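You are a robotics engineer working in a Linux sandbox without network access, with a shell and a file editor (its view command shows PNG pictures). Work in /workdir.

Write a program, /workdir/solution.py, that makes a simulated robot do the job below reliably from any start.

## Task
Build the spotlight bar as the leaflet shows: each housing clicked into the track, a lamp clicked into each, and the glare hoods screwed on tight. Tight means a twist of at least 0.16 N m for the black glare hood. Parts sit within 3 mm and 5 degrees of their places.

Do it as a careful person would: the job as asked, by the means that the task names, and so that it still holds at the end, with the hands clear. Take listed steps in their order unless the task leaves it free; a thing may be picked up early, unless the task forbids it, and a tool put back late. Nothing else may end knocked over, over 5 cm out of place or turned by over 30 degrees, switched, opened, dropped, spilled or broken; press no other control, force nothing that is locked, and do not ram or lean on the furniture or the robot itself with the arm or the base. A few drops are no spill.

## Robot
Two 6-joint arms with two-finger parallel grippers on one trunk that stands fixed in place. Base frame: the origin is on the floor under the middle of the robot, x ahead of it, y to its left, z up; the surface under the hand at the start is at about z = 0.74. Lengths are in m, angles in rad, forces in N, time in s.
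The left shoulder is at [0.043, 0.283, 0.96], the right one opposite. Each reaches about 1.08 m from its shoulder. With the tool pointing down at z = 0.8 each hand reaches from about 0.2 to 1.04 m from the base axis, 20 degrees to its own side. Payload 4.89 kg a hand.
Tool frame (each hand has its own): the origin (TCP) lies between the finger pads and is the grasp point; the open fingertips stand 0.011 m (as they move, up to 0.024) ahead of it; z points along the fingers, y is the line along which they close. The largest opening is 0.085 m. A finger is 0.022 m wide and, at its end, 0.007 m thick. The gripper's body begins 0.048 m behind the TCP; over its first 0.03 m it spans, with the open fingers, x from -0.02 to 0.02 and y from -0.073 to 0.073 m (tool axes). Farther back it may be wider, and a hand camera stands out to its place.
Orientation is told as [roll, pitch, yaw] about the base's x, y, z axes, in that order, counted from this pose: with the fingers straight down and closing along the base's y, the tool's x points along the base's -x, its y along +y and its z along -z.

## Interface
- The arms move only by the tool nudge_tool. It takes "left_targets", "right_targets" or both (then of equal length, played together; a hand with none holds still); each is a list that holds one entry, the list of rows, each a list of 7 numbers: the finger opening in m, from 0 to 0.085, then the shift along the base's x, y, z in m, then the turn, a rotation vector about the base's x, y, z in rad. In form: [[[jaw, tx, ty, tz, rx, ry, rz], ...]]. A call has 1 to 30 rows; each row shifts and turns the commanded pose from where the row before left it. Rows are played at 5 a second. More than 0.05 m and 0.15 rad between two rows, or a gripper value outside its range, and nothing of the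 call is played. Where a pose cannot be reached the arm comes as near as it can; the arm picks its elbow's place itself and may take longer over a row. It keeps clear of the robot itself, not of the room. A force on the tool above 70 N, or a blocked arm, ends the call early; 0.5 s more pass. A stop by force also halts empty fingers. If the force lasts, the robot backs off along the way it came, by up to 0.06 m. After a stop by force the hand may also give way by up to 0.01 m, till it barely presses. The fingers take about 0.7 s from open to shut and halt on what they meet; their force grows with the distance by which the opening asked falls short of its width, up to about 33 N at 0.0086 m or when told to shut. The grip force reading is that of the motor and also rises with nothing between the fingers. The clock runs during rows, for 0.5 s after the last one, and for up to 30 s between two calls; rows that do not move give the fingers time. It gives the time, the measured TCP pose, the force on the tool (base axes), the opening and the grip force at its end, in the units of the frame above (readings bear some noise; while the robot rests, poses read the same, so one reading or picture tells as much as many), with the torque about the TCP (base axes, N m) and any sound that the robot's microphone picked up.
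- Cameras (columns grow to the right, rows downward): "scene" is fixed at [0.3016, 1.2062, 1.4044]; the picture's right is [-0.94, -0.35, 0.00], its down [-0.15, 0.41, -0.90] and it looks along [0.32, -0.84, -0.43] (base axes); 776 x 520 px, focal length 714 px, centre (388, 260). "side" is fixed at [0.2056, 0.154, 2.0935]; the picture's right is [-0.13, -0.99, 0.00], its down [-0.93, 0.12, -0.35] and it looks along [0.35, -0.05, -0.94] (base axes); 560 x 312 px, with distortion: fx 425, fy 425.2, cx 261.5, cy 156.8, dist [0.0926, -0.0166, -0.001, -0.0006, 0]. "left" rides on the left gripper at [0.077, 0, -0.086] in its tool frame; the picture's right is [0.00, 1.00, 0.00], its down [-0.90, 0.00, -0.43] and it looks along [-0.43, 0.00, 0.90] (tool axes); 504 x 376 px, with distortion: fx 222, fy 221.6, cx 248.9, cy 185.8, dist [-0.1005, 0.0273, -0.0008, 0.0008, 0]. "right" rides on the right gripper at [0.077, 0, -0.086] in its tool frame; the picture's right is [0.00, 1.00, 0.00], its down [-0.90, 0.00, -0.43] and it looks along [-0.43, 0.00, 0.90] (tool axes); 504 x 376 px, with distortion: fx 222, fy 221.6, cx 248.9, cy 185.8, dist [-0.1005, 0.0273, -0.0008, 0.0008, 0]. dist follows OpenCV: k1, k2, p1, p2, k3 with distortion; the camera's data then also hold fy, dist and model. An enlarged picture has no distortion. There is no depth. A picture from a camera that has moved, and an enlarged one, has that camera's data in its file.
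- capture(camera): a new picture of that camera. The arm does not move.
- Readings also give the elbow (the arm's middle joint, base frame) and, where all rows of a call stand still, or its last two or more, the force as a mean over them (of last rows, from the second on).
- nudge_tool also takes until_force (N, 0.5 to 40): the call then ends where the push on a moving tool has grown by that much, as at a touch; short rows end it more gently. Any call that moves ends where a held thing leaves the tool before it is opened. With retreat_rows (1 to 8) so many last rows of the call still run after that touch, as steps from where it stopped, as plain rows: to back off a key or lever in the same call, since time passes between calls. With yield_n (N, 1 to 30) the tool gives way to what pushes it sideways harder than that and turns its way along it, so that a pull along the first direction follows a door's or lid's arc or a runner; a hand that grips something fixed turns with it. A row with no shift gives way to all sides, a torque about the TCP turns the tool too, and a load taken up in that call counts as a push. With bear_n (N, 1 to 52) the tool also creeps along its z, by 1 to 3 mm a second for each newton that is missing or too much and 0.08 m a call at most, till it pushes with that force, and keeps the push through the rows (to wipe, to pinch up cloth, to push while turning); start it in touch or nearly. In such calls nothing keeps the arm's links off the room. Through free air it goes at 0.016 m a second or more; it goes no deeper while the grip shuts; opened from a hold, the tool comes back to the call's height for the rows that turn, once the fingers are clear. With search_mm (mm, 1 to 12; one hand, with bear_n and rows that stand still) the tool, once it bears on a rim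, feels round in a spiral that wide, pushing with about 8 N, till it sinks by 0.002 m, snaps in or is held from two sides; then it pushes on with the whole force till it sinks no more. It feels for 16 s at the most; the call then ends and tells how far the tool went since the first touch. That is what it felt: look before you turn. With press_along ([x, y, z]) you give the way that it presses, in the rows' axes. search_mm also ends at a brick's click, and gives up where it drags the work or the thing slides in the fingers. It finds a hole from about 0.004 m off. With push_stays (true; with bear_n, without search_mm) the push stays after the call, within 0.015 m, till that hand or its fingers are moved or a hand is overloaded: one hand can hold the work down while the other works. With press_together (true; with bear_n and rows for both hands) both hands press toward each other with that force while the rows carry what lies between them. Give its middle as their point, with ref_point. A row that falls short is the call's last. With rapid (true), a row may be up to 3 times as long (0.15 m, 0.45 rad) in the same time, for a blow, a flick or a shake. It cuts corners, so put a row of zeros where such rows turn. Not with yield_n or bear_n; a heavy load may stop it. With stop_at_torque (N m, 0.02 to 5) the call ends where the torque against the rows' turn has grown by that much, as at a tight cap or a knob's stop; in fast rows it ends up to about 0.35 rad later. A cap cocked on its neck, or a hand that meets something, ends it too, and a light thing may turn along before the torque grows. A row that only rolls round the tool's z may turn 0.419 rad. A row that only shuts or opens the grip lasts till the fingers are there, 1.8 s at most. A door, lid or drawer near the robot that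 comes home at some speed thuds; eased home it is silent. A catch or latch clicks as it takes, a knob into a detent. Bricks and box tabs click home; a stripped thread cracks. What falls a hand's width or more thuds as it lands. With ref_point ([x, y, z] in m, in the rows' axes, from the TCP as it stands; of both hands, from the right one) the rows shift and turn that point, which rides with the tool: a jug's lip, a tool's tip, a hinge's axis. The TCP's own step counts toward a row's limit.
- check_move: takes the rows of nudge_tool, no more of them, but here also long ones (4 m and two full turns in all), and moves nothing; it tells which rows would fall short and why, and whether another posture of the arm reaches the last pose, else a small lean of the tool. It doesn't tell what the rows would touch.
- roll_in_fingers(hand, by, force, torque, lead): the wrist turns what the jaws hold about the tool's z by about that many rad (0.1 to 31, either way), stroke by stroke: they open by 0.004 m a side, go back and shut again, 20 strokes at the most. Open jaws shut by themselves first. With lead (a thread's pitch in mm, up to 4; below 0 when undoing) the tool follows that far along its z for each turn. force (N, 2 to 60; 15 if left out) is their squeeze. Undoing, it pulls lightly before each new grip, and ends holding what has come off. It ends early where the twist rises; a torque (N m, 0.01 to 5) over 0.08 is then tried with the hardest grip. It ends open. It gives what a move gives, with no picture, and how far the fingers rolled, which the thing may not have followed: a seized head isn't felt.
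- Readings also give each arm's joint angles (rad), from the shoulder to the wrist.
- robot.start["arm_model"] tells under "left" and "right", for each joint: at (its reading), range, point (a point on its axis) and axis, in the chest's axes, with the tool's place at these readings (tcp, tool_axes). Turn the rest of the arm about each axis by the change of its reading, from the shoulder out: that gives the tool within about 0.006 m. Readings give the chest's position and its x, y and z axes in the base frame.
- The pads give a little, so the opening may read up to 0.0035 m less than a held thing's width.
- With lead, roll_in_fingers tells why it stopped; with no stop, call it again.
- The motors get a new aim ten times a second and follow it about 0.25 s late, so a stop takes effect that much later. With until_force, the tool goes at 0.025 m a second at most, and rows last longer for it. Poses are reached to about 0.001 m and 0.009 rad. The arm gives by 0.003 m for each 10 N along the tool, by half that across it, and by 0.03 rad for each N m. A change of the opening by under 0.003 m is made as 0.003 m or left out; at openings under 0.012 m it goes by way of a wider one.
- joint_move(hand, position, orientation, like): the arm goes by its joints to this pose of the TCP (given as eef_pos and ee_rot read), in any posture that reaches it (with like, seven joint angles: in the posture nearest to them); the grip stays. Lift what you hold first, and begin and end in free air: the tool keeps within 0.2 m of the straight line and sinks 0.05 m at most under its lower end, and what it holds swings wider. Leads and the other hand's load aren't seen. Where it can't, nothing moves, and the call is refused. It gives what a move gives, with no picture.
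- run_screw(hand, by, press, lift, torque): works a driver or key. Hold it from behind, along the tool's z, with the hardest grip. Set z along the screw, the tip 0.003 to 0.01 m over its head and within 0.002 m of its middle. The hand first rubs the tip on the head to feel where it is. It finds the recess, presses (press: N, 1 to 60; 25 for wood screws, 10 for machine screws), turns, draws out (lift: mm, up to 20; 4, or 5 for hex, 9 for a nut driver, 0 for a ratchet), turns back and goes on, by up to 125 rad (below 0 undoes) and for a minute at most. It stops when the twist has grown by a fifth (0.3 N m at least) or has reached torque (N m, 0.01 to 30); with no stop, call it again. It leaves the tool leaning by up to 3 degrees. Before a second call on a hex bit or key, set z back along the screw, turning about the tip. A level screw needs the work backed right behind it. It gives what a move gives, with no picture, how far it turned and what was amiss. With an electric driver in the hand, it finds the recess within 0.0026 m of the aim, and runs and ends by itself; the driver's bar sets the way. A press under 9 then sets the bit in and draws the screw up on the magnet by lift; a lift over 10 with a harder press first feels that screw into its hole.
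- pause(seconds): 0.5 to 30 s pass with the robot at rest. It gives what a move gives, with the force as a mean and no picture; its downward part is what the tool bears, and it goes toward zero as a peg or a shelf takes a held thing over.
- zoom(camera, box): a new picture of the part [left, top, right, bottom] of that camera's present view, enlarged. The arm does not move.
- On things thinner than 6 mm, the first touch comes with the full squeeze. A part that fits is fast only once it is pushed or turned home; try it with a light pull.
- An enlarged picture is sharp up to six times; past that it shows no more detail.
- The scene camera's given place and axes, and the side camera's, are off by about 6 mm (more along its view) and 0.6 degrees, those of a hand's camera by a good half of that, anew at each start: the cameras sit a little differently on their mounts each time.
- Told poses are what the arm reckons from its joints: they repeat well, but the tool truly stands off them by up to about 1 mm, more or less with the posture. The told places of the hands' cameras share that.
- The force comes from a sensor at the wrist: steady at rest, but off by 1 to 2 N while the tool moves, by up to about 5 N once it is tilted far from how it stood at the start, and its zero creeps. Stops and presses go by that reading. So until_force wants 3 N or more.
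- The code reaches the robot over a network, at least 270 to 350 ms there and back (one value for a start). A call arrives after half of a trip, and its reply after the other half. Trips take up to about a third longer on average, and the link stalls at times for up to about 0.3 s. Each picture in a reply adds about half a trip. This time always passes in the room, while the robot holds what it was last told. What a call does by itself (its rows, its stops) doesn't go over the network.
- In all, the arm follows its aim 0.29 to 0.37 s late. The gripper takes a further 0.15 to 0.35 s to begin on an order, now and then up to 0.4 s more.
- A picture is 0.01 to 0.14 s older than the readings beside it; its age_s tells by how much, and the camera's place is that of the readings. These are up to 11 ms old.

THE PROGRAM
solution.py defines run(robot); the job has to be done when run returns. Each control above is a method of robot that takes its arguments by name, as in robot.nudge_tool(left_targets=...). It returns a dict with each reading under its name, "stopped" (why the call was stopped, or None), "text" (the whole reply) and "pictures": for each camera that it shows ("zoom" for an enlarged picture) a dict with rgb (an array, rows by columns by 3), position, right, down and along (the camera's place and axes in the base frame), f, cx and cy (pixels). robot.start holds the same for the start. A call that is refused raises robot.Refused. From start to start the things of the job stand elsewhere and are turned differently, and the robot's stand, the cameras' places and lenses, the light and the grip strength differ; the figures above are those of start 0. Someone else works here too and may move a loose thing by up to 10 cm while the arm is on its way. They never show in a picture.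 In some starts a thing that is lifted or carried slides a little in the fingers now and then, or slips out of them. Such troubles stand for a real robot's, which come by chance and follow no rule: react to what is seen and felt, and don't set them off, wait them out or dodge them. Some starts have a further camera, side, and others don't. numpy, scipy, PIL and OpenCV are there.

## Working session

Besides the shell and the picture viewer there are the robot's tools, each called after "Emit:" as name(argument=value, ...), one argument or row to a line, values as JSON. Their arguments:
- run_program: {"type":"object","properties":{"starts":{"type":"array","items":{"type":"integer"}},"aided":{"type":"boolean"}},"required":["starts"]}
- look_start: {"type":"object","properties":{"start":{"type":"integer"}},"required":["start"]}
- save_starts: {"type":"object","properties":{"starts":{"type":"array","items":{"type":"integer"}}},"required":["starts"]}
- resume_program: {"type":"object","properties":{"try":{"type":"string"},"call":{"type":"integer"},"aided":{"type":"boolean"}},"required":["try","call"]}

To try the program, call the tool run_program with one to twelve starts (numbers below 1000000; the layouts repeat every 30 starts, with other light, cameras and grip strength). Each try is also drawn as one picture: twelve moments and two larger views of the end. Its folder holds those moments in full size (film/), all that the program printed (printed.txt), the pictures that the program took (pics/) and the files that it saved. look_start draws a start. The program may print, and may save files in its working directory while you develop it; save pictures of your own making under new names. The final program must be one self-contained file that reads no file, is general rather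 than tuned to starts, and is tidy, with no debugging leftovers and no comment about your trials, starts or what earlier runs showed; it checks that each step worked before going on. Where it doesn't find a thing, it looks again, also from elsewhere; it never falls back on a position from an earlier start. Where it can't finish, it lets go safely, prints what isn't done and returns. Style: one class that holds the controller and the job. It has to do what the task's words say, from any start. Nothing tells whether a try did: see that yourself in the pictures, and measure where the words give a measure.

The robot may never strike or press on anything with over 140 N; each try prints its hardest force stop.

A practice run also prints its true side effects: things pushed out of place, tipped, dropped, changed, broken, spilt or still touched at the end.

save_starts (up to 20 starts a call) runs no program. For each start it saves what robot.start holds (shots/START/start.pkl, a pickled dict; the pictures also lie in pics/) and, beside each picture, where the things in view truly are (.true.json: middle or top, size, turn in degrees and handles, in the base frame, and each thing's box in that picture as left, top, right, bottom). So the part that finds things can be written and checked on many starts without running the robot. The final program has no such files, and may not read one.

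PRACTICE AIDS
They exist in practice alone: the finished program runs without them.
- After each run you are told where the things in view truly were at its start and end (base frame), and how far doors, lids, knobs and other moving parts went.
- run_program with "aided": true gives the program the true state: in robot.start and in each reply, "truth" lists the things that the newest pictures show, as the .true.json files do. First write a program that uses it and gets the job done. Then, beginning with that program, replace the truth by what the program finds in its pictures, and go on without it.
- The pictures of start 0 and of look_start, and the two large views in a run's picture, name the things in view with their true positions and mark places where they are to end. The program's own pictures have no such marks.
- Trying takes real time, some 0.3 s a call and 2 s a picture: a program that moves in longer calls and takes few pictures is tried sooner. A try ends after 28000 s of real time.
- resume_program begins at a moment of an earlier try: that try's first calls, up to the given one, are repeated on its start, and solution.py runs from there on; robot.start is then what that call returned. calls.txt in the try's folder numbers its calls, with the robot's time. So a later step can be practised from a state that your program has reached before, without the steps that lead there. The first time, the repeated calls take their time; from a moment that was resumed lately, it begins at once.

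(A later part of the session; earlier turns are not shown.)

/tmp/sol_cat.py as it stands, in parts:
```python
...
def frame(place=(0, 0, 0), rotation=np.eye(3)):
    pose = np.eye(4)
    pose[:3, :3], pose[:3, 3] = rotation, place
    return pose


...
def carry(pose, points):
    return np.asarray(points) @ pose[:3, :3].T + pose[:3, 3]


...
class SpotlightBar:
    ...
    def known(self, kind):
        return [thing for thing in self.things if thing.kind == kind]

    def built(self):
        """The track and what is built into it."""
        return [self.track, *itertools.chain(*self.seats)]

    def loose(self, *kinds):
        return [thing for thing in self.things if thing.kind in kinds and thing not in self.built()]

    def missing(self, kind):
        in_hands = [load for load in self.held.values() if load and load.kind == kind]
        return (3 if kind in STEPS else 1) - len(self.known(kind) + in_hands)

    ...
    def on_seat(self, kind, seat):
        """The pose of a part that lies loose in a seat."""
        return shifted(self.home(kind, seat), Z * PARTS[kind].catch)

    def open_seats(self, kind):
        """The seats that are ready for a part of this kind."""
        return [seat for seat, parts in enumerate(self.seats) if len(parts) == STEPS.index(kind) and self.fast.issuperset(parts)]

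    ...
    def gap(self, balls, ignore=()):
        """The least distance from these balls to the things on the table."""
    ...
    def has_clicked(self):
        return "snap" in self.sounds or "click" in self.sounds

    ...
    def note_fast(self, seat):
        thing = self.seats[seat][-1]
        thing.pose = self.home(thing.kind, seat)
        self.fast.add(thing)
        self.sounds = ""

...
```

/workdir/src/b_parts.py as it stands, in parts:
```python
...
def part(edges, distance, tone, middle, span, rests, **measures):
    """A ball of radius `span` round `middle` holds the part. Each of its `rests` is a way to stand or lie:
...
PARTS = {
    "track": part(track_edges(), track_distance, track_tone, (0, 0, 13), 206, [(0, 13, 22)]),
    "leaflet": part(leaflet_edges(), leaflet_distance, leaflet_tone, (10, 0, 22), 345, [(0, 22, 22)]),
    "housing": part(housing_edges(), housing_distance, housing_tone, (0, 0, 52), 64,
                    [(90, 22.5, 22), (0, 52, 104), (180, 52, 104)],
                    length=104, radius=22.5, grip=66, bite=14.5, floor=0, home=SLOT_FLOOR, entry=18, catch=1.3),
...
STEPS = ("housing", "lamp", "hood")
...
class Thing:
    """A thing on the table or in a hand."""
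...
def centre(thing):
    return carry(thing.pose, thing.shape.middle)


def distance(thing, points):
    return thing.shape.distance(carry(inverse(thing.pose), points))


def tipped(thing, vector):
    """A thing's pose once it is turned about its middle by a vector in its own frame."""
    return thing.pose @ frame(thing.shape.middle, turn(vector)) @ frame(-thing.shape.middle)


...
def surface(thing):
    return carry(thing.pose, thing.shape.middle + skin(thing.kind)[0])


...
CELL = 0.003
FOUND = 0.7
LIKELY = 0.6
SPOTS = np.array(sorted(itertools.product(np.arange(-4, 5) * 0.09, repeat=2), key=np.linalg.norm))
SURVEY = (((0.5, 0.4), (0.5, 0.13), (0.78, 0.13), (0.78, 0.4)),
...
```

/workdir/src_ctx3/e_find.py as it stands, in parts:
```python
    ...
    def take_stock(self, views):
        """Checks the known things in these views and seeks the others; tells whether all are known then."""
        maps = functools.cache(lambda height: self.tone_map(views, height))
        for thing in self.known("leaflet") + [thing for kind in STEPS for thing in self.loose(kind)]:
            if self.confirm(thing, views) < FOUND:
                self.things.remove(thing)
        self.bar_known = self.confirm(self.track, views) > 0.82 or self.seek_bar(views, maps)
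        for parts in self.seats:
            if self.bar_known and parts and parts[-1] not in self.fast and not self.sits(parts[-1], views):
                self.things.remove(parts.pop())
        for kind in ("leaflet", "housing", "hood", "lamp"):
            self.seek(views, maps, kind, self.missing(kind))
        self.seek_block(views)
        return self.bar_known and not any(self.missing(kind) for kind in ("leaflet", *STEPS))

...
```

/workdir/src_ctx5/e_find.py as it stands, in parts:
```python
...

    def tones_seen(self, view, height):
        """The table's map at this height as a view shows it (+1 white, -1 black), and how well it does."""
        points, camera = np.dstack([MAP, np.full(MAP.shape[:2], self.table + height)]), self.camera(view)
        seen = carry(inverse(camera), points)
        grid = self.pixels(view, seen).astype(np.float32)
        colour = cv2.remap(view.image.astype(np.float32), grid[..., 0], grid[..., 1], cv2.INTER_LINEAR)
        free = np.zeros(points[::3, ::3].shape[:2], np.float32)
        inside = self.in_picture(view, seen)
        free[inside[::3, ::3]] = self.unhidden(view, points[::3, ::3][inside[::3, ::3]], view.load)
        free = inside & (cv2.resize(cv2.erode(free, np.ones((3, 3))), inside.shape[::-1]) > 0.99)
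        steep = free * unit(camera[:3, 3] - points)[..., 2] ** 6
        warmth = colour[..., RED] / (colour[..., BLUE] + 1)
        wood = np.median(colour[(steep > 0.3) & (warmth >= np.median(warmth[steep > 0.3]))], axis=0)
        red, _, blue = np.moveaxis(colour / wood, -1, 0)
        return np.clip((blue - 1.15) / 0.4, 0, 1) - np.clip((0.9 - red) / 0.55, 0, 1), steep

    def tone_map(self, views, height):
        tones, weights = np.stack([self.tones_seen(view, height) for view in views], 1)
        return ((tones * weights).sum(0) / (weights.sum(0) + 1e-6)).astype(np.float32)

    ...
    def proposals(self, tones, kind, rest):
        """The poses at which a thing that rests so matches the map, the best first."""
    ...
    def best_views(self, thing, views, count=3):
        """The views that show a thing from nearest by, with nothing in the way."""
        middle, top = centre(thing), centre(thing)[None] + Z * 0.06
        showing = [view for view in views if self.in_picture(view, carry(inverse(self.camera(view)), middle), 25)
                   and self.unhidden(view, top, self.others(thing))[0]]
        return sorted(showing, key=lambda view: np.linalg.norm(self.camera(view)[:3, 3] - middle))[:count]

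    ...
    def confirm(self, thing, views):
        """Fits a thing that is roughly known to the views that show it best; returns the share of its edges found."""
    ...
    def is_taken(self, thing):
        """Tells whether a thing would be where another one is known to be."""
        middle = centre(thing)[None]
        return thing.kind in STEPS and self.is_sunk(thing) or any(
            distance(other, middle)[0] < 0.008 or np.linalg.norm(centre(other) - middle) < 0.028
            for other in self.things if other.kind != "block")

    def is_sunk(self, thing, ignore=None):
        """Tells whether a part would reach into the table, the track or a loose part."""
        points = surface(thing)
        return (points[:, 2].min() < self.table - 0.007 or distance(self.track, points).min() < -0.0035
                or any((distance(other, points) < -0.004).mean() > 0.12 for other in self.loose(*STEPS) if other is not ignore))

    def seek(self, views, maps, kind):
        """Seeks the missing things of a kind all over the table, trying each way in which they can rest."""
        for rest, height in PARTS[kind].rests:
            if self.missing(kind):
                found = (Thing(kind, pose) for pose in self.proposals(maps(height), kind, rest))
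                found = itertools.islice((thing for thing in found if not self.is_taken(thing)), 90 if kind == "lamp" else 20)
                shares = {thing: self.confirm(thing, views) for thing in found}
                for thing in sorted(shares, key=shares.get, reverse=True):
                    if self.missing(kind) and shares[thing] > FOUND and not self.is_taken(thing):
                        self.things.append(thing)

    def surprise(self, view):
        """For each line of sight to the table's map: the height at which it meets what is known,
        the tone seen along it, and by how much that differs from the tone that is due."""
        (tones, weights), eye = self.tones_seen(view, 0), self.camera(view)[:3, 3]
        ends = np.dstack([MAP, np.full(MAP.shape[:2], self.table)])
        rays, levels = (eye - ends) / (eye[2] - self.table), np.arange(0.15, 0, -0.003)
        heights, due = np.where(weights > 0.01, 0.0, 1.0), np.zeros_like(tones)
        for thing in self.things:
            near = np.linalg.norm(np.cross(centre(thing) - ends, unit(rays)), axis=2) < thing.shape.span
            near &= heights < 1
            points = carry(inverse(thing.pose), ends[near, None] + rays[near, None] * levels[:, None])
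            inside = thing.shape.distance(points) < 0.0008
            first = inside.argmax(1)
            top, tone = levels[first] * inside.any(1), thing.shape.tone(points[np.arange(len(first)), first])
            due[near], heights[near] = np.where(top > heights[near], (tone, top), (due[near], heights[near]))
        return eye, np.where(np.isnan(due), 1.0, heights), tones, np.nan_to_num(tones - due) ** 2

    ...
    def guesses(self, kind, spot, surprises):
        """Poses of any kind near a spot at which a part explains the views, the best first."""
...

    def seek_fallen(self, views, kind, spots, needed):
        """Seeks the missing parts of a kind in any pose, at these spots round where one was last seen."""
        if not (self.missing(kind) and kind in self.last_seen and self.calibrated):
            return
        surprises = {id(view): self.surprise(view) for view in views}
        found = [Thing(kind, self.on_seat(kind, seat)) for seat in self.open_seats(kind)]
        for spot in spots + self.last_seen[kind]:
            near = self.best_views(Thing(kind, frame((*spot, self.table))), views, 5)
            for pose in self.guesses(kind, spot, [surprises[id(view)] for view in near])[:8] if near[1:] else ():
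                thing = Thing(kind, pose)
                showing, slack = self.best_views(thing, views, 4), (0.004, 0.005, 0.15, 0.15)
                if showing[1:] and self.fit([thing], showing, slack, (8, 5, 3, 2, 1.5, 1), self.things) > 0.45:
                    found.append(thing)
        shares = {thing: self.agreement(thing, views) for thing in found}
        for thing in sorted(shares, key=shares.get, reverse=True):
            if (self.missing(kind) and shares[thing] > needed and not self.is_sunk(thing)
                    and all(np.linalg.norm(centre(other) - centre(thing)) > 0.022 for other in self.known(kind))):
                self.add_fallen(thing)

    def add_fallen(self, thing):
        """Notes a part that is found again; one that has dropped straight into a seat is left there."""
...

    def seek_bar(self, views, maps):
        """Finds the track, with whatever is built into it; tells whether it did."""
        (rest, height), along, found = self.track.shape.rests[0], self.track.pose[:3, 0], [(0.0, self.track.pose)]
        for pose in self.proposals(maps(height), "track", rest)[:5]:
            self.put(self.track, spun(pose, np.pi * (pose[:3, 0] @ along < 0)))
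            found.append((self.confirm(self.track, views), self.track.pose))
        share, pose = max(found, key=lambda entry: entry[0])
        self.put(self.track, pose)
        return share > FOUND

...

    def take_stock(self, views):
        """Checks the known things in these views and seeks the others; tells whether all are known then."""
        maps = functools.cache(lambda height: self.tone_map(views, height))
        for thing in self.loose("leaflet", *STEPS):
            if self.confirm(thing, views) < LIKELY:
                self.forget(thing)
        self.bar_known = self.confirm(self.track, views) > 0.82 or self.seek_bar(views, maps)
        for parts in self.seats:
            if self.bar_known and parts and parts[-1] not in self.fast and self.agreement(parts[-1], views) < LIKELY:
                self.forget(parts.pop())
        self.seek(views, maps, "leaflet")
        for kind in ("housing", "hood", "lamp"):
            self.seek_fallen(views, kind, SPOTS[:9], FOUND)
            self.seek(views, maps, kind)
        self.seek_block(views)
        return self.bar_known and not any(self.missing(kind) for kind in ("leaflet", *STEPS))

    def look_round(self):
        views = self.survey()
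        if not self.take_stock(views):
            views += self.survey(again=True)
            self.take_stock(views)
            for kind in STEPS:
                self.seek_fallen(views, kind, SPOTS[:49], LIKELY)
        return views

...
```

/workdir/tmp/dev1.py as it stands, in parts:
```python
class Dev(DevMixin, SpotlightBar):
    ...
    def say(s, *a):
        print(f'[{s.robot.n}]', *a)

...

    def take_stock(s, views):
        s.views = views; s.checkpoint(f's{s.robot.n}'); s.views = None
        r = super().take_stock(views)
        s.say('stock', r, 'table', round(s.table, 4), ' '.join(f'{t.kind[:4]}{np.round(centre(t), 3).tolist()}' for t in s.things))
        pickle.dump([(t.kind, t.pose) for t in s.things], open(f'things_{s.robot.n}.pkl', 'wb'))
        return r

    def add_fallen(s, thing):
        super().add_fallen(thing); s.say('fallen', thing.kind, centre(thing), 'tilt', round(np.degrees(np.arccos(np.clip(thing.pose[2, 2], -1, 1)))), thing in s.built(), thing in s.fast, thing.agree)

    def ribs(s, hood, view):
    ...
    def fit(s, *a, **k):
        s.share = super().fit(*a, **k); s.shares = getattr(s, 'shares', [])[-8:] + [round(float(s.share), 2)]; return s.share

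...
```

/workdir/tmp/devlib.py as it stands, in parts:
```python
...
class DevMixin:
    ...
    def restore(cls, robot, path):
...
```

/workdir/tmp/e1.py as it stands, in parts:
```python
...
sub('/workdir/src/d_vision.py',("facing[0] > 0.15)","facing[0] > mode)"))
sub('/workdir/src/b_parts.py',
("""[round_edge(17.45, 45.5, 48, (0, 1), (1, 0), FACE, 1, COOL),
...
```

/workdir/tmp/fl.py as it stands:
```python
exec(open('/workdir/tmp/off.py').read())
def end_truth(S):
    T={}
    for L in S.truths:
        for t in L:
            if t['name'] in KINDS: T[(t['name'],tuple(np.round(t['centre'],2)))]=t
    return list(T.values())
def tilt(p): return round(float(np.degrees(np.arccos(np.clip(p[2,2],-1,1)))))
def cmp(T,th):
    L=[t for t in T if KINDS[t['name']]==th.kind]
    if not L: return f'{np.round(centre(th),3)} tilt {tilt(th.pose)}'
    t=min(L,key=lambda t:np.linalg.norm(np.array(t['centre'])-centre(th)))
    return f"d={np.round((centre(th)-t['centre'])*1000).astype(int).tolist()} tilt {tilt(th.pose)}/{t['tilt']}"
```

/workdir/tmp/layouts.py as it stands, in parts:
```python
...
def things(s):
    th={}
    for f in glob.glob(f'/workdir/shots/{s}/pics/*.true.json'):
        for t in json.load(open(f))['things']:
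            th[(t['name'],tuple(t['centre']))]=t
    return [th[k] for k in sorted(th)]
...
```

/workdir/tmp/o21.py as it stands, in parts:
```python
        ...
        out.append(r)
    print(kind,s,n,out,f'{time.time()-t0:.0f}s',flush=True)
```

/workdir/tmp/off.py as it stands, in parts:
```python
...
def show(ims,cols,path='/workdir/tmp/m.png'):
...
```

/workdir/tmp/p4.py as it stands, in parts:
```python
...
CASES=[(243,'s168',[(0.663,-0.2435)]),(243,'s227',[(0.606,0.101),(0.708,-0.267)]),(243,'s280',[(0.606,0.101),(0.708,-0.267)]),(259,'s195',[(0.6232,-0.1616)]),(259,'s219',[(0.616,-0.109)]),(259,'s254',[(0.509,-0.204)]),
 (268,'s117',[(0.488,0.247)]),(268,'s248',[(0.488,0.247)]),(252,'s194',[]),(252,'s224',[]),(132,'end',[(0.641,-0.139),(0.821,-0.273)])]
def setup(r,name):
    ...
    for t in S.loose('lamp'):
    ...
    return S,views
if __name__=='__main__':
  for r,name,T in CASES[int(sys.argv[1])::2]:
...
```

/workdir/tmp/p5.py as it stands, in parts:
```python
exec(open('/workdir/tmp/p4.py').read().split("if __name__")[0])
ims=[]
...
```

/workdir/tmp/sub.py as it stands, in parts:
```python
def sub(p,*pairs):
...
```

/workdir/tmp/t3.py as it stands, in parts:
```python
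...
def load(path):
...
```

View /workdir/tmp/m.png

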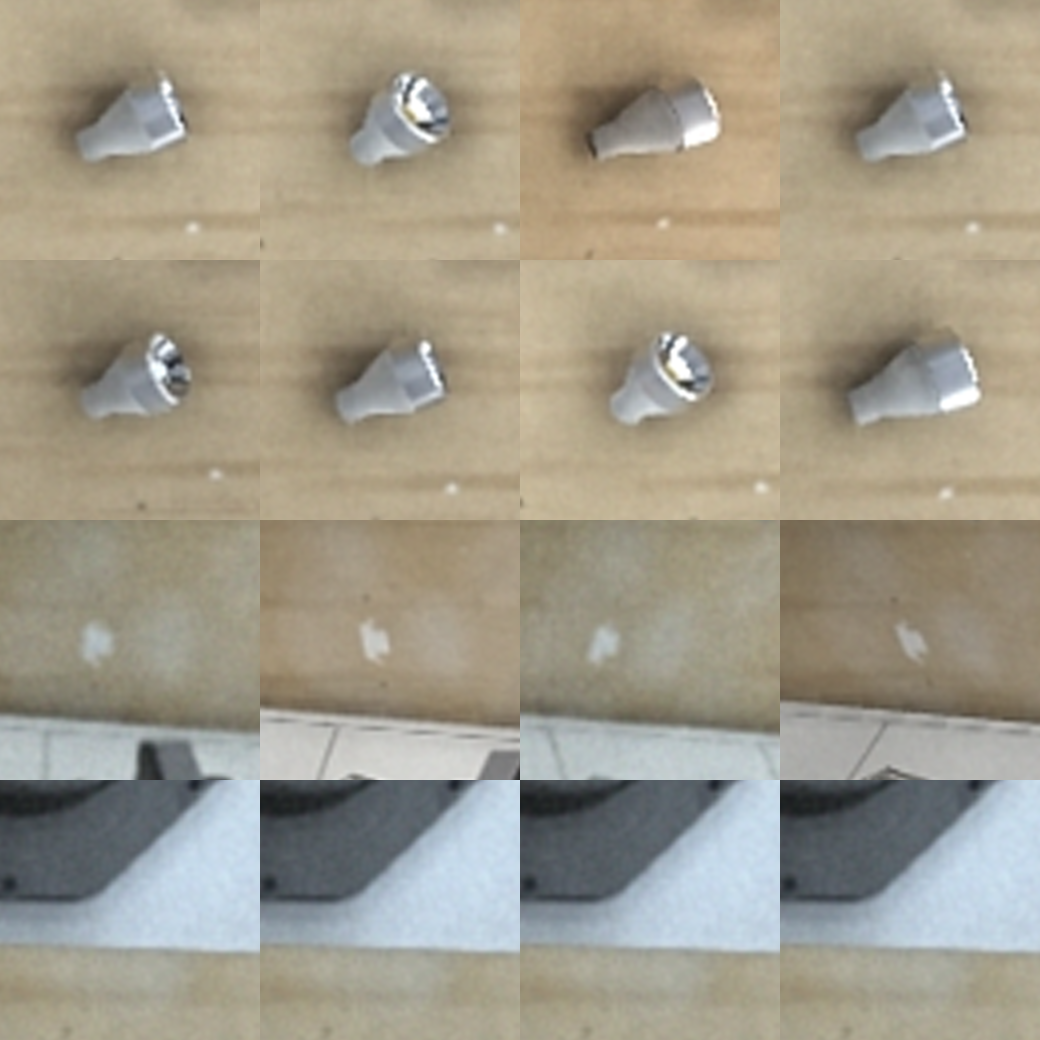

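```bash
cd /workdir; cat > tmp/p6.py <<'EOF'
exec(open('/workdir/tmp/p4.py').read().split("if __name__")[0])
import inspect
src=open('/workdir/src/e_find.py').read()
body=src[src.index('    def tones_seen'):src.index('    def tone_map')]
def variant(expr):
    b=body.replace("np.clip((blue - 1.15) / 0.4, 0, 1) - np.clip((0.9 - red) / 0.55, 0, 1)",expr); g={}
    exec('class A:\n'+b,globals(),g); return g['A'].tones_seen
V=[Off.tones_seen,variant("np.clip(np.maximum((blue - 1.15) / 0.4, (blue - 1.1 * red) / 0.25), 0, 1)*(red>0.55) - np.clip((0.9 - red) / 0.55, 0, 1)*np.where(red>0.55,np.clip(1-(blue - 1.1 * red) / 0.25,0,1),1)"),
   variant("np.clip((blue - 1.15 * np.clip(red, 0.65, 1)) / 0.35, 0, 1) - np.clip((0.9 - np.maximum(red, blue)) / 0.55, 0, 1)")]
ims=[]
for r,name in ((268,'s117'),(252,'s194'),(243,'s227')):
    S,views=setup(r,name)
    for f in V:
        Off.tones_seen=f
        t=S.tone_map(views,0.022)
        ims.append(cv2.cvtColor(np.uint8(127+127*t)[::-1,::-1],cv2.COLOR_GRAY2RGB))
show(ims,3)
EOF
python3 tmp/p6.py
```

```text
(no output)
```

View /workdir/tmp/m.png

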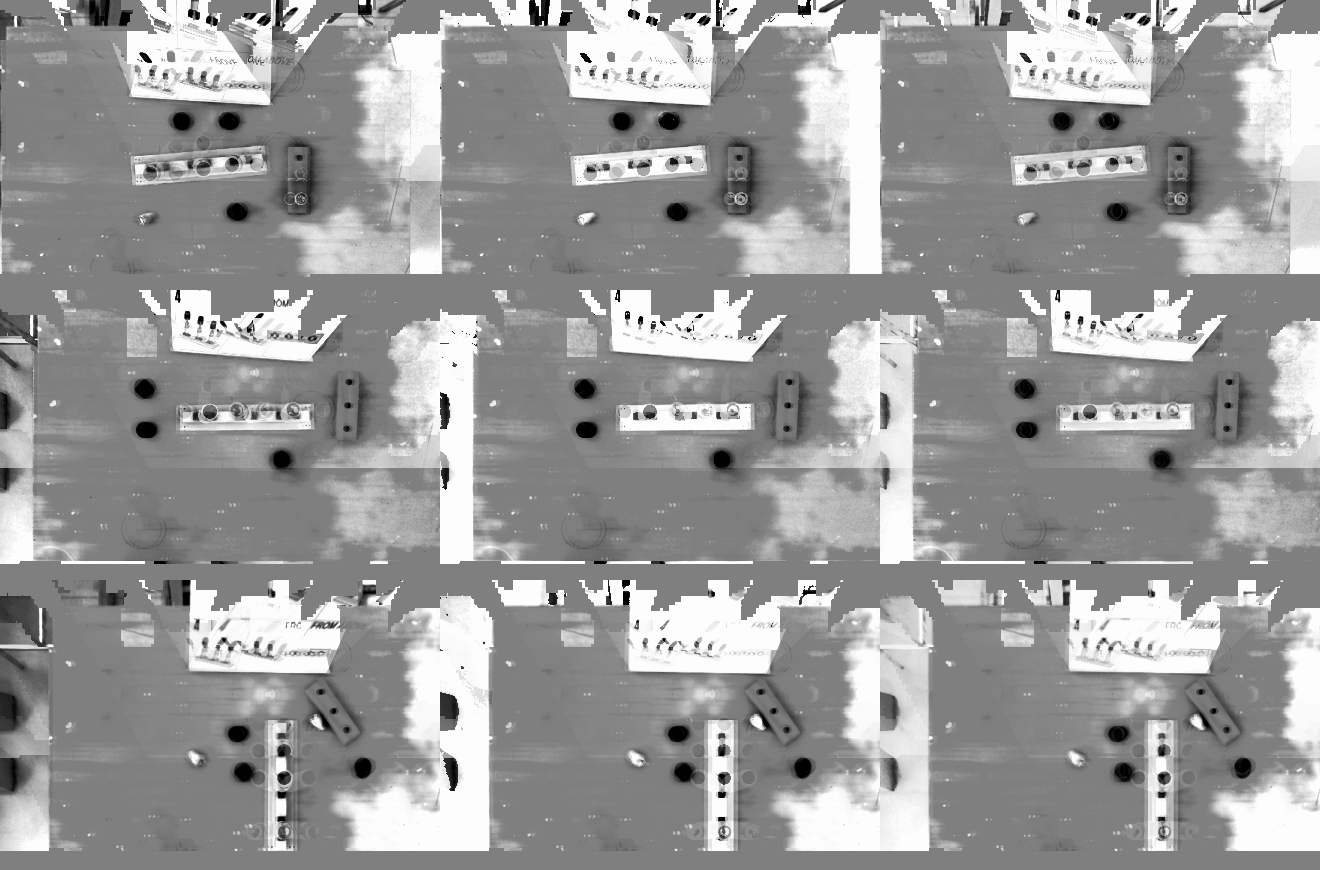

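```bash
cd /workdir; cat > tmp/e2.py <<'EOF'
import sys; sys.path.insert(0,'/workdir/tmp')
from sub import sub
sub('/workdir/src/e_find.py',
("""        return np.clip((blue - 1.15) / 0.4, 0, 1) - np.clip((0.9 - red) / 0.55, 0, 1), steep""",
"""        white = np.clip((blue - 1.15 * np.clip(red, 0.7, 1)) / 0.33, 0, 1)
        return white - (1 - white) * np.clip((0.9 - red) / 0.55, 0, 1), steep"""))
EOF
python3 tmp/e2.py; (python3 tmp/p4.py 0 > tmp/a0.txt & python3 tmp/p4.py 1 > tmp/a1.txt; wait); cat tmp/a0.txt tmp/a1.txt | sed 's/np.float64//g'; cat tmp/o23.py; cat tmp/load.py; ls runs/008_start34
```

```text
243 s168 8 90 TRUE [((1.0), 0, 0)] FALSE [((0.6), 25, 189, [0.795, -0.108]), ((0.58), 22, 152, [0.522, -0.186]), ((0.55), 20, 175, [0.531, -0.129]), ((0.53), 24, 117, [0.639, -0.129])]
243 s280 8 90 TRUE [((0.99), 0, 1), ((0.94), 1, 0)] FALSE [((0.67), 19, 393, [1.085, -0.378]), ((0.58), 7, 389, [0.567, -0.63]), ((0.57), 28, 154, [0.639, -0.129]), ((0.56), 35, 566, [1.077, 0.414])]
259 s219 8 89 TRUE [((0.99), 0, 1)] FALSE [((0.69), 70, 383, [0.899, -0.368]), ((0.61), 23, 218, [0.706, 0.09]), ((0.61), 1, 594, [1.14, -0.39]), ((0.6), 9, 114, [0.708, -0.177])]
268 s117 8 90 TRUE [((0.96), 0, 1)] FALSE [((0.81), 9, 630, [1.084, 0.451]), ((0.73), 20, 114, [0.598, 0.276]), ((0.67), 63, 760, [1.123, -0.171]), ((0.64), 66, 370, [0.636, -0.092])]
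252 s194 8 90 TRUE [] FALSE [((0.74), 12, 1000, [0.896, -0.063]), ((0.62), 22, 1000, [0.893, -0.037]), ((0.59), 28, 1000, [0.729, 0.048]), ((0.54), 26, 1000, [0.729, 0.069])]
132 end 8 90 TRUE [((0.99), 0, 1), ((0.96), 2, 1)] FALSE [((0.65), 5, 285, [0.823, 0.081]), ((0.61), 62, 299, [1.009, -0.505]), ((0.61), 9, 223, [0.895, -0.063]), ((0.6), 6, 356, [0.876, 0.129])]
243 s227 8 90 TRUE [((0.99), 0, 1), ((0.96), 1, 1)] FALSE [((0.83), 28, 412, [1.084, -0.438]), ((0.67), 8, 391, [0.572, -0.633]), ((0.61), 16, 180, [0.799, -0.111]), ((0.56), 25, 154, [0.639, -0.129])]
259 s195 8 90 TRUE [((0.99), 0, 0)] FALSE [((0.67), 63, 345, [0.9, -0.368]), ((0.67), 1, 564, [1.139, -0.39]), ((0.6), 11, 241, [0.843, -0.063]), ((0.57), 81, 417, [0.621, -0.579])]
259 s254 8 90 TRUE [((1.0), 0, 0)] FALSE [((0.65), 6, 365, [0.846, -0.063]), ((0.64), 17, 939, [1.004, 0.594]), ((0.62), 77, 423, [0.899, -0.368]), ((0.61), 1, 909, [1.149, 0.441])]
268 s248 22 89 TRUE [((0.99), 0, 0)] FALSE [((0.68), 12, 713, [1.086, 0.635]), ((0.65), 17, 707, [1.086, 0.624]), ((0.58), 29, 879, [1.074, -0.408]), ((0.57), 28, 329, [0.633, -0.048])]
252 s224 22 78 TRUE [] FALSE [((0.76), 6, 1000, [0.308, -0.117]), ((0.66), 63, 1000, [0.773, 0.606]), ((0.65), 67, 1000, [0.685, -0.585]), ((0.65), 16, 1000, [0.897, -0.064])]
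exec(open("/workdir/tmp/fl.py").read())
for d in sorted(glob.glob('/workdir/runs/02[12]_*')):
    f=min(glob.glob(d+'/ck_s*.pkl'),key=lambda f:int(f.split('ck_s')[1][:-4])); S=Off.restore(None,f); V=S.views; S.take_stock(V)
    n=[S.missing(k) for k in ('leaflet',)+STEPS]; out=[]
    for kind in ('lamp','hood','housing'):
        rest,h=PARTS[kind].rests[0]; keep=S.things; S.things=[t for t in S.things if t.kind not in(kind,'block') and (kind=='lamp' or t.kind!='lamp')]
        P=[th for p in S.proposals(S.tone_map(V,h),kind,rest) if not S.is_taken(th:=Thing(kind,p))]
        sh=[round(float(S.confirm(th,V)),2) for th in P[:70]]; S.things=keep
        out.append(f"{kind} {len(P)} {[(i,s) for i,s in enumerate(sh) if s>0.55]}")
    print(d[-3:],n,*out,flush=True)
import glob
SRC=''.join(open(f).read() for f in sorted(glob.glob('/workdir/src/*.py')))
open('/tmp/sol_cat.py','w').write(SRC)
exec(compile(SRC,'/tmp/sol_cat.py','exec'))
calls.txt
film
film.png
pics
printed.txt
solution.py
survey.pkl
```

```bash
cd /workdir; grep -h "load lamp" runs/*/log.txt | awk '{print $NF, NF}' | sort | uniq -c | sort -k2 | awk '{printf "%s:%s(%s) ", $2,$1,$3}'; echo; grep -h "load hood" runs/*/log.txt | awk '{print $NF}' | sort | uniq -c | awk '{printf "%s:%s ", $2,$1}'; echo;  grep -h "load hous" runs/*/log.txt | awk '{print $NF}' | sort | uniq -c | awk '{printf "%s:%s ", $2,$1}'; echo; grep -h "fallen hous" runs/022*/log.txt | awk '{printf "%s/%s ", $(NF-3), $NF}'; grep -n "load lamp" runs/*/log.txt | cut -c1-150 | head -50
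```

```text
0.11]:1(20) 0.18]:1(19) 0.24]:1(20) 0.33]:1(19) 0.36]:1(18) 0.38]:1(18) 0.4]:1(20) [0.91]:1(10) [0.91]:1(11) [0.92]:1(10) [0.93]:1(10) [0.95]:2(10) [0.96]:1(10) [0.97]:3(10) [0.97]:3(11) [0.98]:8(10) [0.98]:2(11) [0.99]:5(10) [0.99]:2(11) [1.0]:2(10) np.float64(0.32)]:1(16) np.float64(0.46)]:1(17) np.float64(0.56)]:1(15) 
0.17]:1 0.21]:1 0.25]:1 0.26]:2 0.27]:1 0.28]:1 0.29]:2 0.34]:1 0.3]:1 [0.92]:4 [0.93]:1 [0.94]:3 [0.95]:1 [0.97]:1 np.float64(0.39)]:1 np.float64(0.74)]:1 np.float64(0.84)]:1 
0.23]:1 0.32]:1 0.33]:1 0.43]:1 0.48]:1 0.4]:1 0.53]:1 [0.92]:1 [0.93]:4 [0.94]:1 [0.95]:2 [0.96]:5 [0.97]:7 [0.99]:19 [1.0]:31 [np.float64(0.99)]:2 [np.float64(1.0)]:3 
89/0.96 0/0.98 74/0.93 0/0.96 99/0.93 89/0.97 18/0.91 0/0.9 90/0.94 90/0.89 0/0.96 0/0.92 90/0.87 59/0.84 72/0.89 56/0.84 0/0.91 0/0.95 90/0.93 90/0.91 0/0.93 0/0.89 runs/018_start62/log.txt:48:[123] load lamp [-0.3  0.2  0.5] [-0.  0. -0.] [np.float64(0.83), np.float64(0.63), np.float64(0.64), np.float64(0.63), np
runs/018_start62/log.txt:56:[140] load lamp [ 0.1 -0.2 -2.8] [-0.002 -0.003 -0.   ] [np.float64(0.67), np.float64(0.59), np.float64(0.59), np.float64(
runs/018_start62/log.txt:64:[156] load lamp [-0.6  0.1  0.2] [-0.001 -0.     0.   ] [np.float64(0.77), np.float64(0.77), np.float64(0.76), np.float64(
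runs/019_start100/log.txt:36:[127] load lamp [-0.8  0.2 -0.7] [-0.     0.006 -0.001] [0.98]
runs/019_start100/log.txt:45:[143] load lamp [-0.7  1.  -0.8] [ 0.018  0.001 -0.001] [0.99]
runs/019_start100/log.txt:53:[158] load lamp [-0.8  0.3 -0.7] [ 0.002  0.003 -0.   ] [0.63, 0.47, 0.54, 0.4, 0.28, 0.27, 0.4, 0.23, 0.11]
runs/019_start100/log.txt:58:[166] load lamp [ 0.2 -0.  -3.7] [-0.001  0.002 -0.   ] [0.58, 0.45, 0.48, 0.29, 0.41, 0.37, 0.56, 0.3, 0.4]
runs/019_start104/log.txt:43:[121] load lamp [-0.6  0.3  0.3] [-0.     0.002 -0.001] [0.99]
runs/019_start104/log.txt:57:[187] load lamp [-0.2  0.  -0. ] [-0.007 -0.001  0.001] [0.67, 0.52, 0.42, 0.44, 0.42, 0.3, 0.33, 0.33, 0.33]
runs/019_start104/log.txt:77:[304] load lamp [-0.1  0.2 -4. ] [-0.001  0.002  0.   ] [0.43, 0.66, 0.46, 0.47, 0.3, 0.3, 0.23, 0.21, 0.24]
runs/019_start107/log.txt:48:[131] load lamp [-0.8  0.5 -0.6] [0.019 0.006 0.017] [0.92]
runs/019_start107/log.txt:57:[146] load lamp [-1.   0.8 -0.7] [0.025 0.007 0.024] [0.98]
runs/019_start107/log.txt:65:[162] load lamp [-0.8  0.7 -0.6] [0.023 0.009 0.031] [0.59, 0.5, 0.43, 0.67, 0.67, 0.44, 0.61, 0.58, 0.38]
runs/019_start110/log.txt:44:[120] load lamp [-0.7  0.2 -0.6] [-0.002  0.005 -0.003] [0.95]
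runs/019_start110/log.txt:54:[138] load lamp [-0.9  0.7 -0.7] [0.011 0.002 0.001] [0.95]
runs/019_start110/log.txt:62:[154] load lamp [-1.   0.2 -0.4] [-0.001  0.004 -0.003] [0.96]
runs/019_start114/log.txt:41:[105] load lamp [-0.6  0.8  0.4] [0.02  0.007 0.019] [0.91]
runs/019_start114/log.txt:51:[122] load lamp [-0.7  0.5 -0.9] [0.013 0.007 0.014] [0.98]
runs/019_start114/log.txt:59:[138] load lamp [ 0.   0.2 -0.1] [0.004 0.004 0.002] [0.91]
runs/019_start116/log.txt:45:[188] load lamp [-0.3 -0.1  0.3] [-0.008  0.001 -0.002] [1.0]
runs/019_start116/log.txt:54:[203] load lamp [-0.3  0.2  0.4] [-0.     0.005 -0.001] [0.98]
runs/019_start116/log.txt:68:[271] load lamp [-0.2  0.1 -0. ] [-0.     0.001 -0.001] [0.61, 0.42, 0.49, 0.46, 0.43, 0.34, 0.11, 0.09, 0.18]
runs/019_start91/log.txt:46:[143] load lamp [-0.7  0.4 -0.1] [0.004 0.003 0.001] [0.99]
runs/019_start91/log.txt:56:[158] load lamp [-0.5  0.2 -0. ] [-0.001  0.005 -0.002] [0.98]
runs/019_start91/log.txt:64:[175] load lamp [-0.8  0.  -0.6] [-0.006  0.004 -0.005] [0.99]
runs/019_start94/log.txt:44:[152] load lamp [-0.7  0.3 -0.7] [-0.     0.002 -0.002] [0.97]
runs/019_start94/log.txt:53:[167] load lamp [-1.2  0.1 -3.3] [-0.004  0.004 -0.004] [0.97]
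runs/019_start94/log.txt:61:[182] load lamp [-1.   0.2 -3.9] [-0.001  0.004 -0.002] [0.98]
runs/020_start129/log.txt:33:[97] load lamp [-0.2  0.1  0.5] [-0.     0.002 -0.001] [0.99]
runs/020_start129/log.txt:41:[113] load lamp [-0.5  0.4  0.5] [0.008 0.002 0.001] [0.98]
runs/020_start129/log.txt:49:[128] load lamp [-0.3  0.1  0.3] [0.001 0.004 0.   ] [0.98]
runs/020_start138/log.txt:32:[106] load lamp [-0.6  0.9  1.1] [0.024 0.004 0.014] [0.97]
runs/020_start138/log.txt:41:[121] load lamp [-0.4 -0.1 -4.1] [-0.003  0.004 -0.002] [0.93]
runs/020_start138/log.txt:50:[139] load lamp [-0.1 -0.   0.4] [-0.     0.002 -0.   ] [0.97]
runs/021_start184/log.txt:50:[198] load lamp [-0.5  0.1 -0.2] [-0.005  0.001 -0.002] [0.98]
runs/021_start184/log.txt:59:[213] load lamp [-0.4  0.3 -0.2] [-0.     0.002 -0.001] [0.99]
runs/023_start243/log.txt:41:[108] load lamp [-0.7 -0.1 -0.3] [0.005 0.002 0.003] [0.65, 0.44, 0.46, 0.65, 0.67, 0.47, 0.6, 0.54, 0.36]
runs/023_start252/log.txt:46:[128] load lamp [-0.1 -0.1  0.8] [0.    0.003 0.   ] [0.97]
runs/023_start259/log.txt:34:[96] load lamp [-0.2  0.2  0.5] [0.01  0.002 0.003] [0.98]
runs/023_start259/log.txt:49:[136] load lamp [-0.9 -0.1 -0.4] [0.001 0.002 0.001] [1.0]
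runs/023_start268/log.txt:41:[126] load lamp [-0.2  0.3 -0.1] [0.003 0.    0.   ] [0.99]
runs/023_start268/log.txt:57:[195] load lamp [-0.1  0.2  0.3] [0.001 0.002 0.   ] [0.97]
```

```bash
cd /workdir; cat > tmp/e3.py <<'EOF'
import sys; sys.path.insert(0,'/workdir/tmp')
from sub import sub
p='/workdir/src/e_find.py'; s=open(p).read()
a=s.index('    def seek(self, views, maps, kind):'); b=s.index('    def surprise(self, view):')
s=s[:a]+'''    def seek_resting(self, views, maps, kind, rest, height):
        """Things of a kind that may rest so, anywhere on the table, each with the share of its edges found."""
        found = (Thing(kind, pose) for pose in self.proposals(maps(height), kind, rest))
        found = itertools.islice(itertools.filterfalse(self.is_taken, found), 60 if kind == "lamp" else 20)
        shares = {thing: self.confirm(thing, views) for thing in found}
        return {thing: share for thing, share in shares.items() if not self.is_taken(thing)}

'''+s[b:]
a=s.index('    def seek_fallen('); b=s.index('    def seek_bar(')
s=s[:a]+'''    def seek_fallen(self, views, kind, spots):
        """Parts of a kind that may lie in any pose at these spots, each with the share of its edges found."""
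        surprises, found = {id(view): self.surprise(view) for view in views}, []
        for spot in spots:
            near = self.best_views(Thing(kind, frame((*spot, self.table))), views, 5)
            for pose in self.guesses(kind, spot, [surprises[id(view)] for view in near])[:8] if near[1:] else ():
                thing = Thing(kind, pose)
                showing, slack = self.best_views(thing, views, 4), (0.004, 0.005, 0.15, 0.15)
                if showing[1:] and self.fit([thing], showing, slack, (8, 5, 3, 2, 1.5, 1), self.things) > 0.45:
                    found.append(thing)
        return {thing: self.agreement(thing, views) for thing in found if self.is_borne(thing)}

    def searches(self, views, maps, kind, thorough):
        """The finds of one search after the other: in the seats, on the table, and round where a part was lost."""
        lost = kind in STEPS and kind in self.last_seen and self.calibrated
        if lost:
            seated = [Thing(kind, self.on_seat(kind, seat)) for seat in self.open_seats(kind)]
            yield {thing: self.agreement(thing, views) for thing in seated}
        for rest, height in PARTS[kind].rests:
            yield self.seek_resting(views, maps, kind, rest, height)
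        for spots in (SPOTS[:9], SPOTS[9:])[:1 + thorough] if lost else ():
            yield self.seek_fallen(views, kind, self.last_seen[kind] + spots)

    def seek(self, views, maps, kind, thorough):
        """Seeks the missing things of a kind. Doubtful finds count only when all searches have failed."""
        shares, searches = {}, self.searches(views, maps, kind, thorough)
        while self.missing(kind) and (found := next(searches, None)) is not None:
            shares.update(found)
            self.accept(shares, SURE if self.calibrated else FOUND)
        if thorough:
            self.accept(shares, LIKELY)

    def accept(self, shares, needed):
        """Notes the best of these finds, as far as such things are missing."""
        for thing in sorted(shares, key=shares.get, reverse=True):
            if (self.missing(thing.kind) and shares[thing] > needed and not self.is_sunk(thing)
                    and all(np.linalg.norm(centre(other) - centre(thing)) > 0.022 for other in self.known(thing.kind))):
                self.add(thing)

    def add(self, thing):
        """Notes a thing that is found; a part that has dropped straight into a seat is left there."""
        if thing.kind == "hood" and thing.pose[2, 2] < 0:
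            thing.pose = tipped(thing, X * np.pi)
        self.things.append(thing)
        for seat in self.open_seats(thing.kind) if thing.kind in STEPS else ():
            seated = self.on_seat(thing.kind, seat)
            if thing.pose[2, 2] > 0.997 and np.linalg.norm(thing.pose[:3, 3] - seated[:3, 3]) < 0.0035:
                thing.pose = seated
                self.seats[seat].append(thing)
                if thing.kind != "hood" and self.has_clicked():
                    self.note_fast(seat)

'''+s[b:]
open(p,'w').write(s)
sub(p,
("""        return thing.kind in STEPS and self.is_sunk(thing) or any(
""","""        return self.is_sunk(thing) or any(
"""),
('''        """Tells whether a part would reach into the table, the track or a loose part."""
        points = surface(thing)
        return (points[:, 2].min() < self.table - 0.007 or distance(self.track, points).min() < -0.0035
                or any((distance(other, points) < -0.004).mean() > 0.12 for other in self.loose(*STEPS) if other is not ignore))
''','''        """Tells whether a part would reach into the table, the track or a loose thing."""
        points, others = surface(thing), [other for other in self.loose("leaflet", *STEPS) if other is not ignore]
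        return thing.kind in STEPS and (
            points[:, 2].min() < self.table - 0.007 or distance(self.track, points).min() < -0.0035
            or any((distance(other, points) < -0.004).mean() > 0.12 for other in others))

    def is_borne(self, thing):
        """Tells whether a part would rest on something."""
        points = surface(thing)
        return min(points[:, 2].min() - self.table, self.gap(np.pad(points, ((0, 0), (0, 1))))) < 0.006
'''),
("def take_stock(self, views):","def take_stock(self, views, thorough=False):"),
("""        self.seek(views, maps, "leaflet")
        for kind in ("housing", "hood", "lamp"):
            self.seek_fallen(views, kind, SPOTS[:9], FOUND)
            self.seek(views, maps, kind)
""","""        for kind in ("leaflet", "housing", "hood", "lamp"):
            self.seek(views, maps, kind, thorough)
"""),
("""            self.take_stock(views)
            for kind in STEPS:
                self.seek_fallen(views, kind, SPOTS[:49], LIKELY)
""","""            self.take_stock(views, thorough=True)
"""))
sub('/workdir/src/b_parts.py',("FOUND = 0.7\n","SURE = 0.83\nFOUND = 0.7\n"),
("SPOTS = np.array(sorted(itertools.product(np.arange(-4, 5) * 0.09, repeat=2), key=np.linalg.norm))","SPOTS = np.array(sorted(itertools.product(np.arange(-4, 5) * 0.09, repeat=2), key=np.linalg.norm))[:49]"))
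sub('/workdir/tmp/dev1.py',("def take_stock(s, views):","def take_stock(s, views, thorough=False):"),("r = super().take_stock(views)","r = super().take_stock(views, thorough)"),
("""    def add_fallen(s, thing):
        super().add_fallen(thing); s.say('fallen', thing.kind, centre(thing), 'tilt', round(np.degrees(np.arccos(np.clip(thing.pose[2, 2], -1, 1)))), thing in s.built(), thing in s.fast, thing.agree)
""","""    def accept(s, shares, needed):
        s.offered = shares; super().accept(shares, needed); s.offered = None

    def add(s, thing):
        super().add(thing)
        if s.calibrated: s.say('fallen', thing.kind, centre(thing), 'tilt', round(np.degrees(np.arccos(np.clip(thing.pose[2, 2], -1, 1)))), thing in s.built(), thing in s.fast, round(s.offered[thing], 2), 'any' * hasattr(thing, 'agree'))
"""),("[-8:]","[-17:]"))
EOF
python3 tmp/e3.py; cat > tmp/p7.py <<'EOF'
exec(open('/workdir/tmp/fl.py').read())
# regression: take_stock on the saved surveys
class R(Off):
    def accept(s, shares, needed): s.offered=shares; super().accept(shares,needed)
    def agreement(s,t,v): t.agree=1; return super().agreement(t,v)
    def add(s,t):
        super().add(t); s.log.append(f"{t.kind[:4]}{np.round(centre(t),3).tolist()}t{tilt(t.pose)}={s.offered[t]:.2f}{'g'*hasattr(t,'agree')}" if s.calibrated else f"{t.kind[:3]}{s.offered[t]:.2f}")
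files=[f for pat in sys.argv[3:] for f in sorted(glob.glob(f'/workdir/runs/{pat}.pkl'))]
for f in files[int(sys.argv[1])::int(sys.argv[2])]:
    S=R.restore(None,f); S.log=[]; t0=time.time()
    for k,v in dict(last_seen={},slipped=set(),random=np.random.default_rng(0),sounds='').items(): S.__dict__.setdefault(k,v)
    if not isinstance(S.last_seen,dict): S.last_seen={}
    ok=S.take_stock(S.views,len(S.views)>8)
    try: old=pickle.load(open(f.replace('ck_s','things_'),'rb'))
    except: old=[]
    new=[(t.kind,t.pose) for t in S.things]
    mid=lambda k,p: carry(p,PARTS[k].middle)
    odd=lambda A,B:[f'{k[:4]}{np.round(mid(k,p),3).tolist()}' for k,p in A if k not in('leaflet',) and not any(k==k2 and np.linalg.norm(mid(k,p)-mid(k2,p2))<(0.004 if k!='block' else 0.01) for k2,p2 in B)]
    print(f[14:-4].replace('start','').replace('/ck_',' '),len(S.views),ok,f'{time.time()-t0:.0f}s',*S.log,*(['GONE',*odd(old,new)] if odd(old,new) else []),*(['NEW',*odd(new,old)] if odd(new,old) else []),flush=True)
EOF
(python3 tmp/p7.py 0 2 '023*/ck_s*' > tmp/a0.txt 2>&1 & python3 tmp/p7.py 1 2 '023*/ck_s*' > tmp/a1.txt 2>&1; wait); cat tmp/a0.txt tmp/a1.txt | sort
```

```text
023_243 s132 8 True 7s lamp[0.394, -0.156, 0.845]t0=0.86g
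023_243 s168 8 True 11s lamp[0.663, -0.243, 0.754]t73=1.00
023_243 s18 8 True 14s lea1.00 hou0.97 hou0.97 hou0.96 hoo0.88 hoo0.85 hoo0.73 lam0.88 lam0.84 lam0.81
023_243 s196 8 True 14s lamp[0.708, -0.267, 0.754]t73=0.99
023_243 s227 8 True 10s lamp[0.606, 0.101, 0.754]t73=0.96 NEW lamp[0.606, 0.101, 0.754]
023_243 s257 22 True 19s lamp[0.605, 0.101, 0.754]t73=0.97
023_243 s280 8 True 14s lamp[0.605, 0.102, 0.754]t73=0.99
023_243 s39 8 True 6s
023_252 s114 8 True 6s lamp[0.76, -0.175, 0.845]t0=0.90g
023_252 s164 8 True 23s lamp[0.726, -0.292, 0.782]t0=0.91
023_252 s18 8 True 16s lea0.95 hou0.95 hou0.89 hou0.87 hoo1.00 hoo0.97 hoo0.96 lam0.89 lam0.87 lam0.83
023_252 s194 8 False 43s
023_252 s224 22 True 139s lamp[0.308, -0.117, 0.754]t74=0.76 NEW lamp[0.308, -0.117, 0.754]
023_252 s248 8 False 34s hood[0.593, -0.115, 0.762]t0=1.00 GONE lamp[0.966, -0.094, 0.771]
023_252 s272 8 False 49s hood[0.859, 0.302, 0.763]t0=1.00
023_252 s302 22 True 113s lamp[0.308, -0.117, 0.754]t73=0.80 GONE lamp[0.963, -0.091, 0.775] NEW lamp[0.308, -0.117, 0.754]
023_252 s39 8 True 2s
023_259 s120 8 True 7s lamp[0.679, 0.073, 0.846]t0=0.89g
023_259 s160 8 False 44s GONE lamp[0.682, -0.177, 0.846]
023_259 s18 8 True 16s lea0.90 hou0.92 hou0.87 hou0.86 hoo1.00 hoo1.00 hoo1.00 lam0.91 lam0.86 lam0.83
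023_259 s195 8 True 17s lamp[0.623, -0.162, 0.755]t73=0.99
023_259 s219 8 True 15s lamp[0.615, -0.109, 0.755]t73=0.99
023_259 s254 8 True 15s lamp[0.509, -0.204, 0.755]t73=1.00
023_259 s275 8 True 16s lamp[0.509, -0.204, 0.755]t73=0.99
023_259 s39 8 True 1s
023_268 s117 8 True 11s lamp[0.487, 0.247, 0.754]t73=0.96 GONE lamp[1.068, 0.518, 0.754] NEW lamp[0.487, 0.247, 0.754]
023_268 s150 8 False 22s lamp[0.657, -0.035, 0.846]t0=0.89g
023_268 s18 8 True 14s lea0.98 hou0.92 hou0.89 hou0.88 hoo0.96 hoo0.93 hoo0.92 lam0.89 lam0.88 lam0.79
023_268 s180 22 True 13s lamp[0.488, 0.248, 0.754]t73=1.00 NEW lamp[0.488, 0.248, 0.754]
023_268 s218 8 False 36s lamp[0.646, 0.09, 0.845]t0=0.83g
023_268 s248 22 True 12s lamp[0.488, 0.247, 0.754]t73=0.99 NEW lamp[0.488, 0.247, 0.754]
023_268 s278 8 False 30s hood[0.755, 0.052, 0.762]t0=1.00 GONE lamp[0.868, 0.235, 0.761]
023_268 s302 8 False 30s hood[0.756, -0.004, 0.762]t0=1.00 GONE lamp[0.869, 0.237, 0.761]
023_268 s39 8 True 1s
```

```bash
cd /workdir; cat > tmp/p8.py <<'EOF'
exec(open('/workdir/tmp/p4.py').read().split("if __name__")[0])
for r,name,T in CASES[int(sys.argv[1])::2]:
    S,views=setup(r,name)
    maps=functools.cache(lambda h:S.tone_map(views,h)); out=[]
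    for k,(rest,h) in enumerate(PARTS['lamp'].rests):
        for p,sh in S.seek_resting(views,maps,'lamp',rest,h).items():
            if sh>0.6:
                d=min([np.linalg.norm(centre(p)[:2]-t) for t in T]+[1])
                out.append(f"{'T' if d<0.02 else 'f'}{k}:{sh:.2f}/{S.agreement(p,views):.2f}")
    seat=[f"{S.agreement(Thing(k,S.on_seat(k,i)),views):.2f}" for k in ('lamp','hood') for i in range(3) if len(S.seats[i])==STEPS.index(k)]
    print(r,name,len(views),*out,'| seats',*seat,flush=True)
EOF
(python3 tmp/p8.py 0 > tmp/a0.txt 2>&1 & python3 tmp/p8.py 1 > tmp/a1.txt 2>&1; wait); cat tmp/a0.txt tmp/a1.txt | sort
```

```text
132 end 8 T1:0.99/0.99 T1:0.96/0.96 f1:0.65/0.51 f1:0.61/0.50 f2:0.67/0.33 f3:0.64/0.28 | seats
243 s168 8 T1:1.00/1.00 | seats 0.24 0.35 0.39
243 s227 8 T1:0.99/0.99 T1:0.96/0.96 f1:0.67/0.33 f1:0.61/0.54 f1:0.83/0.42 | seats 0.24 0.38 0.38
243 s280 8 T1:0.99/0.99 T1:0.94/0.99 f1:0.67/0.33 | seats 0.22 0.36 0.39
252 s194 8 f0:0.67/0.00 f1:0.74/0.67 f1:0.62/0.47 f3:0.64/0.00 | seats 0.38 0.42 0.49
252 s224 22 f0:0.67/0.00 f1:0.76/0.38 f1:0.65/0.58 f1:0.61/0.49 f1:0.62/0.56 | seats 0.40 0.42 0.48
259 s195 8 T1:0.99/0.99 f1:0.67/0.32 | seats 0.25 0.40 0.50
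259 s219 8 T1:0.99/0.99 f1:0.61/0.31 f1:0.61/0.55 | seats 0.24 0.35 0.56
259 s254 8 T1:1.00/1.00 f1:0.61/0.29 f1:0.65/0.55 f1:0.64/0.33 | seats 0.31 0.42 0.49
268 s117 8 T1:0.96/0.93 f1:0.81/0.44 f1:0.61/0.33 f1:0.73/0.63 f1:0.61/0.06 f3:0.63/0.32 | seats 0.32 0.36 0.39
268 s248 22 T1:0.99/0.99 f1:0.68/0.00 f1:0.65/0.00 | seats 0.42 0.46 0.38
```

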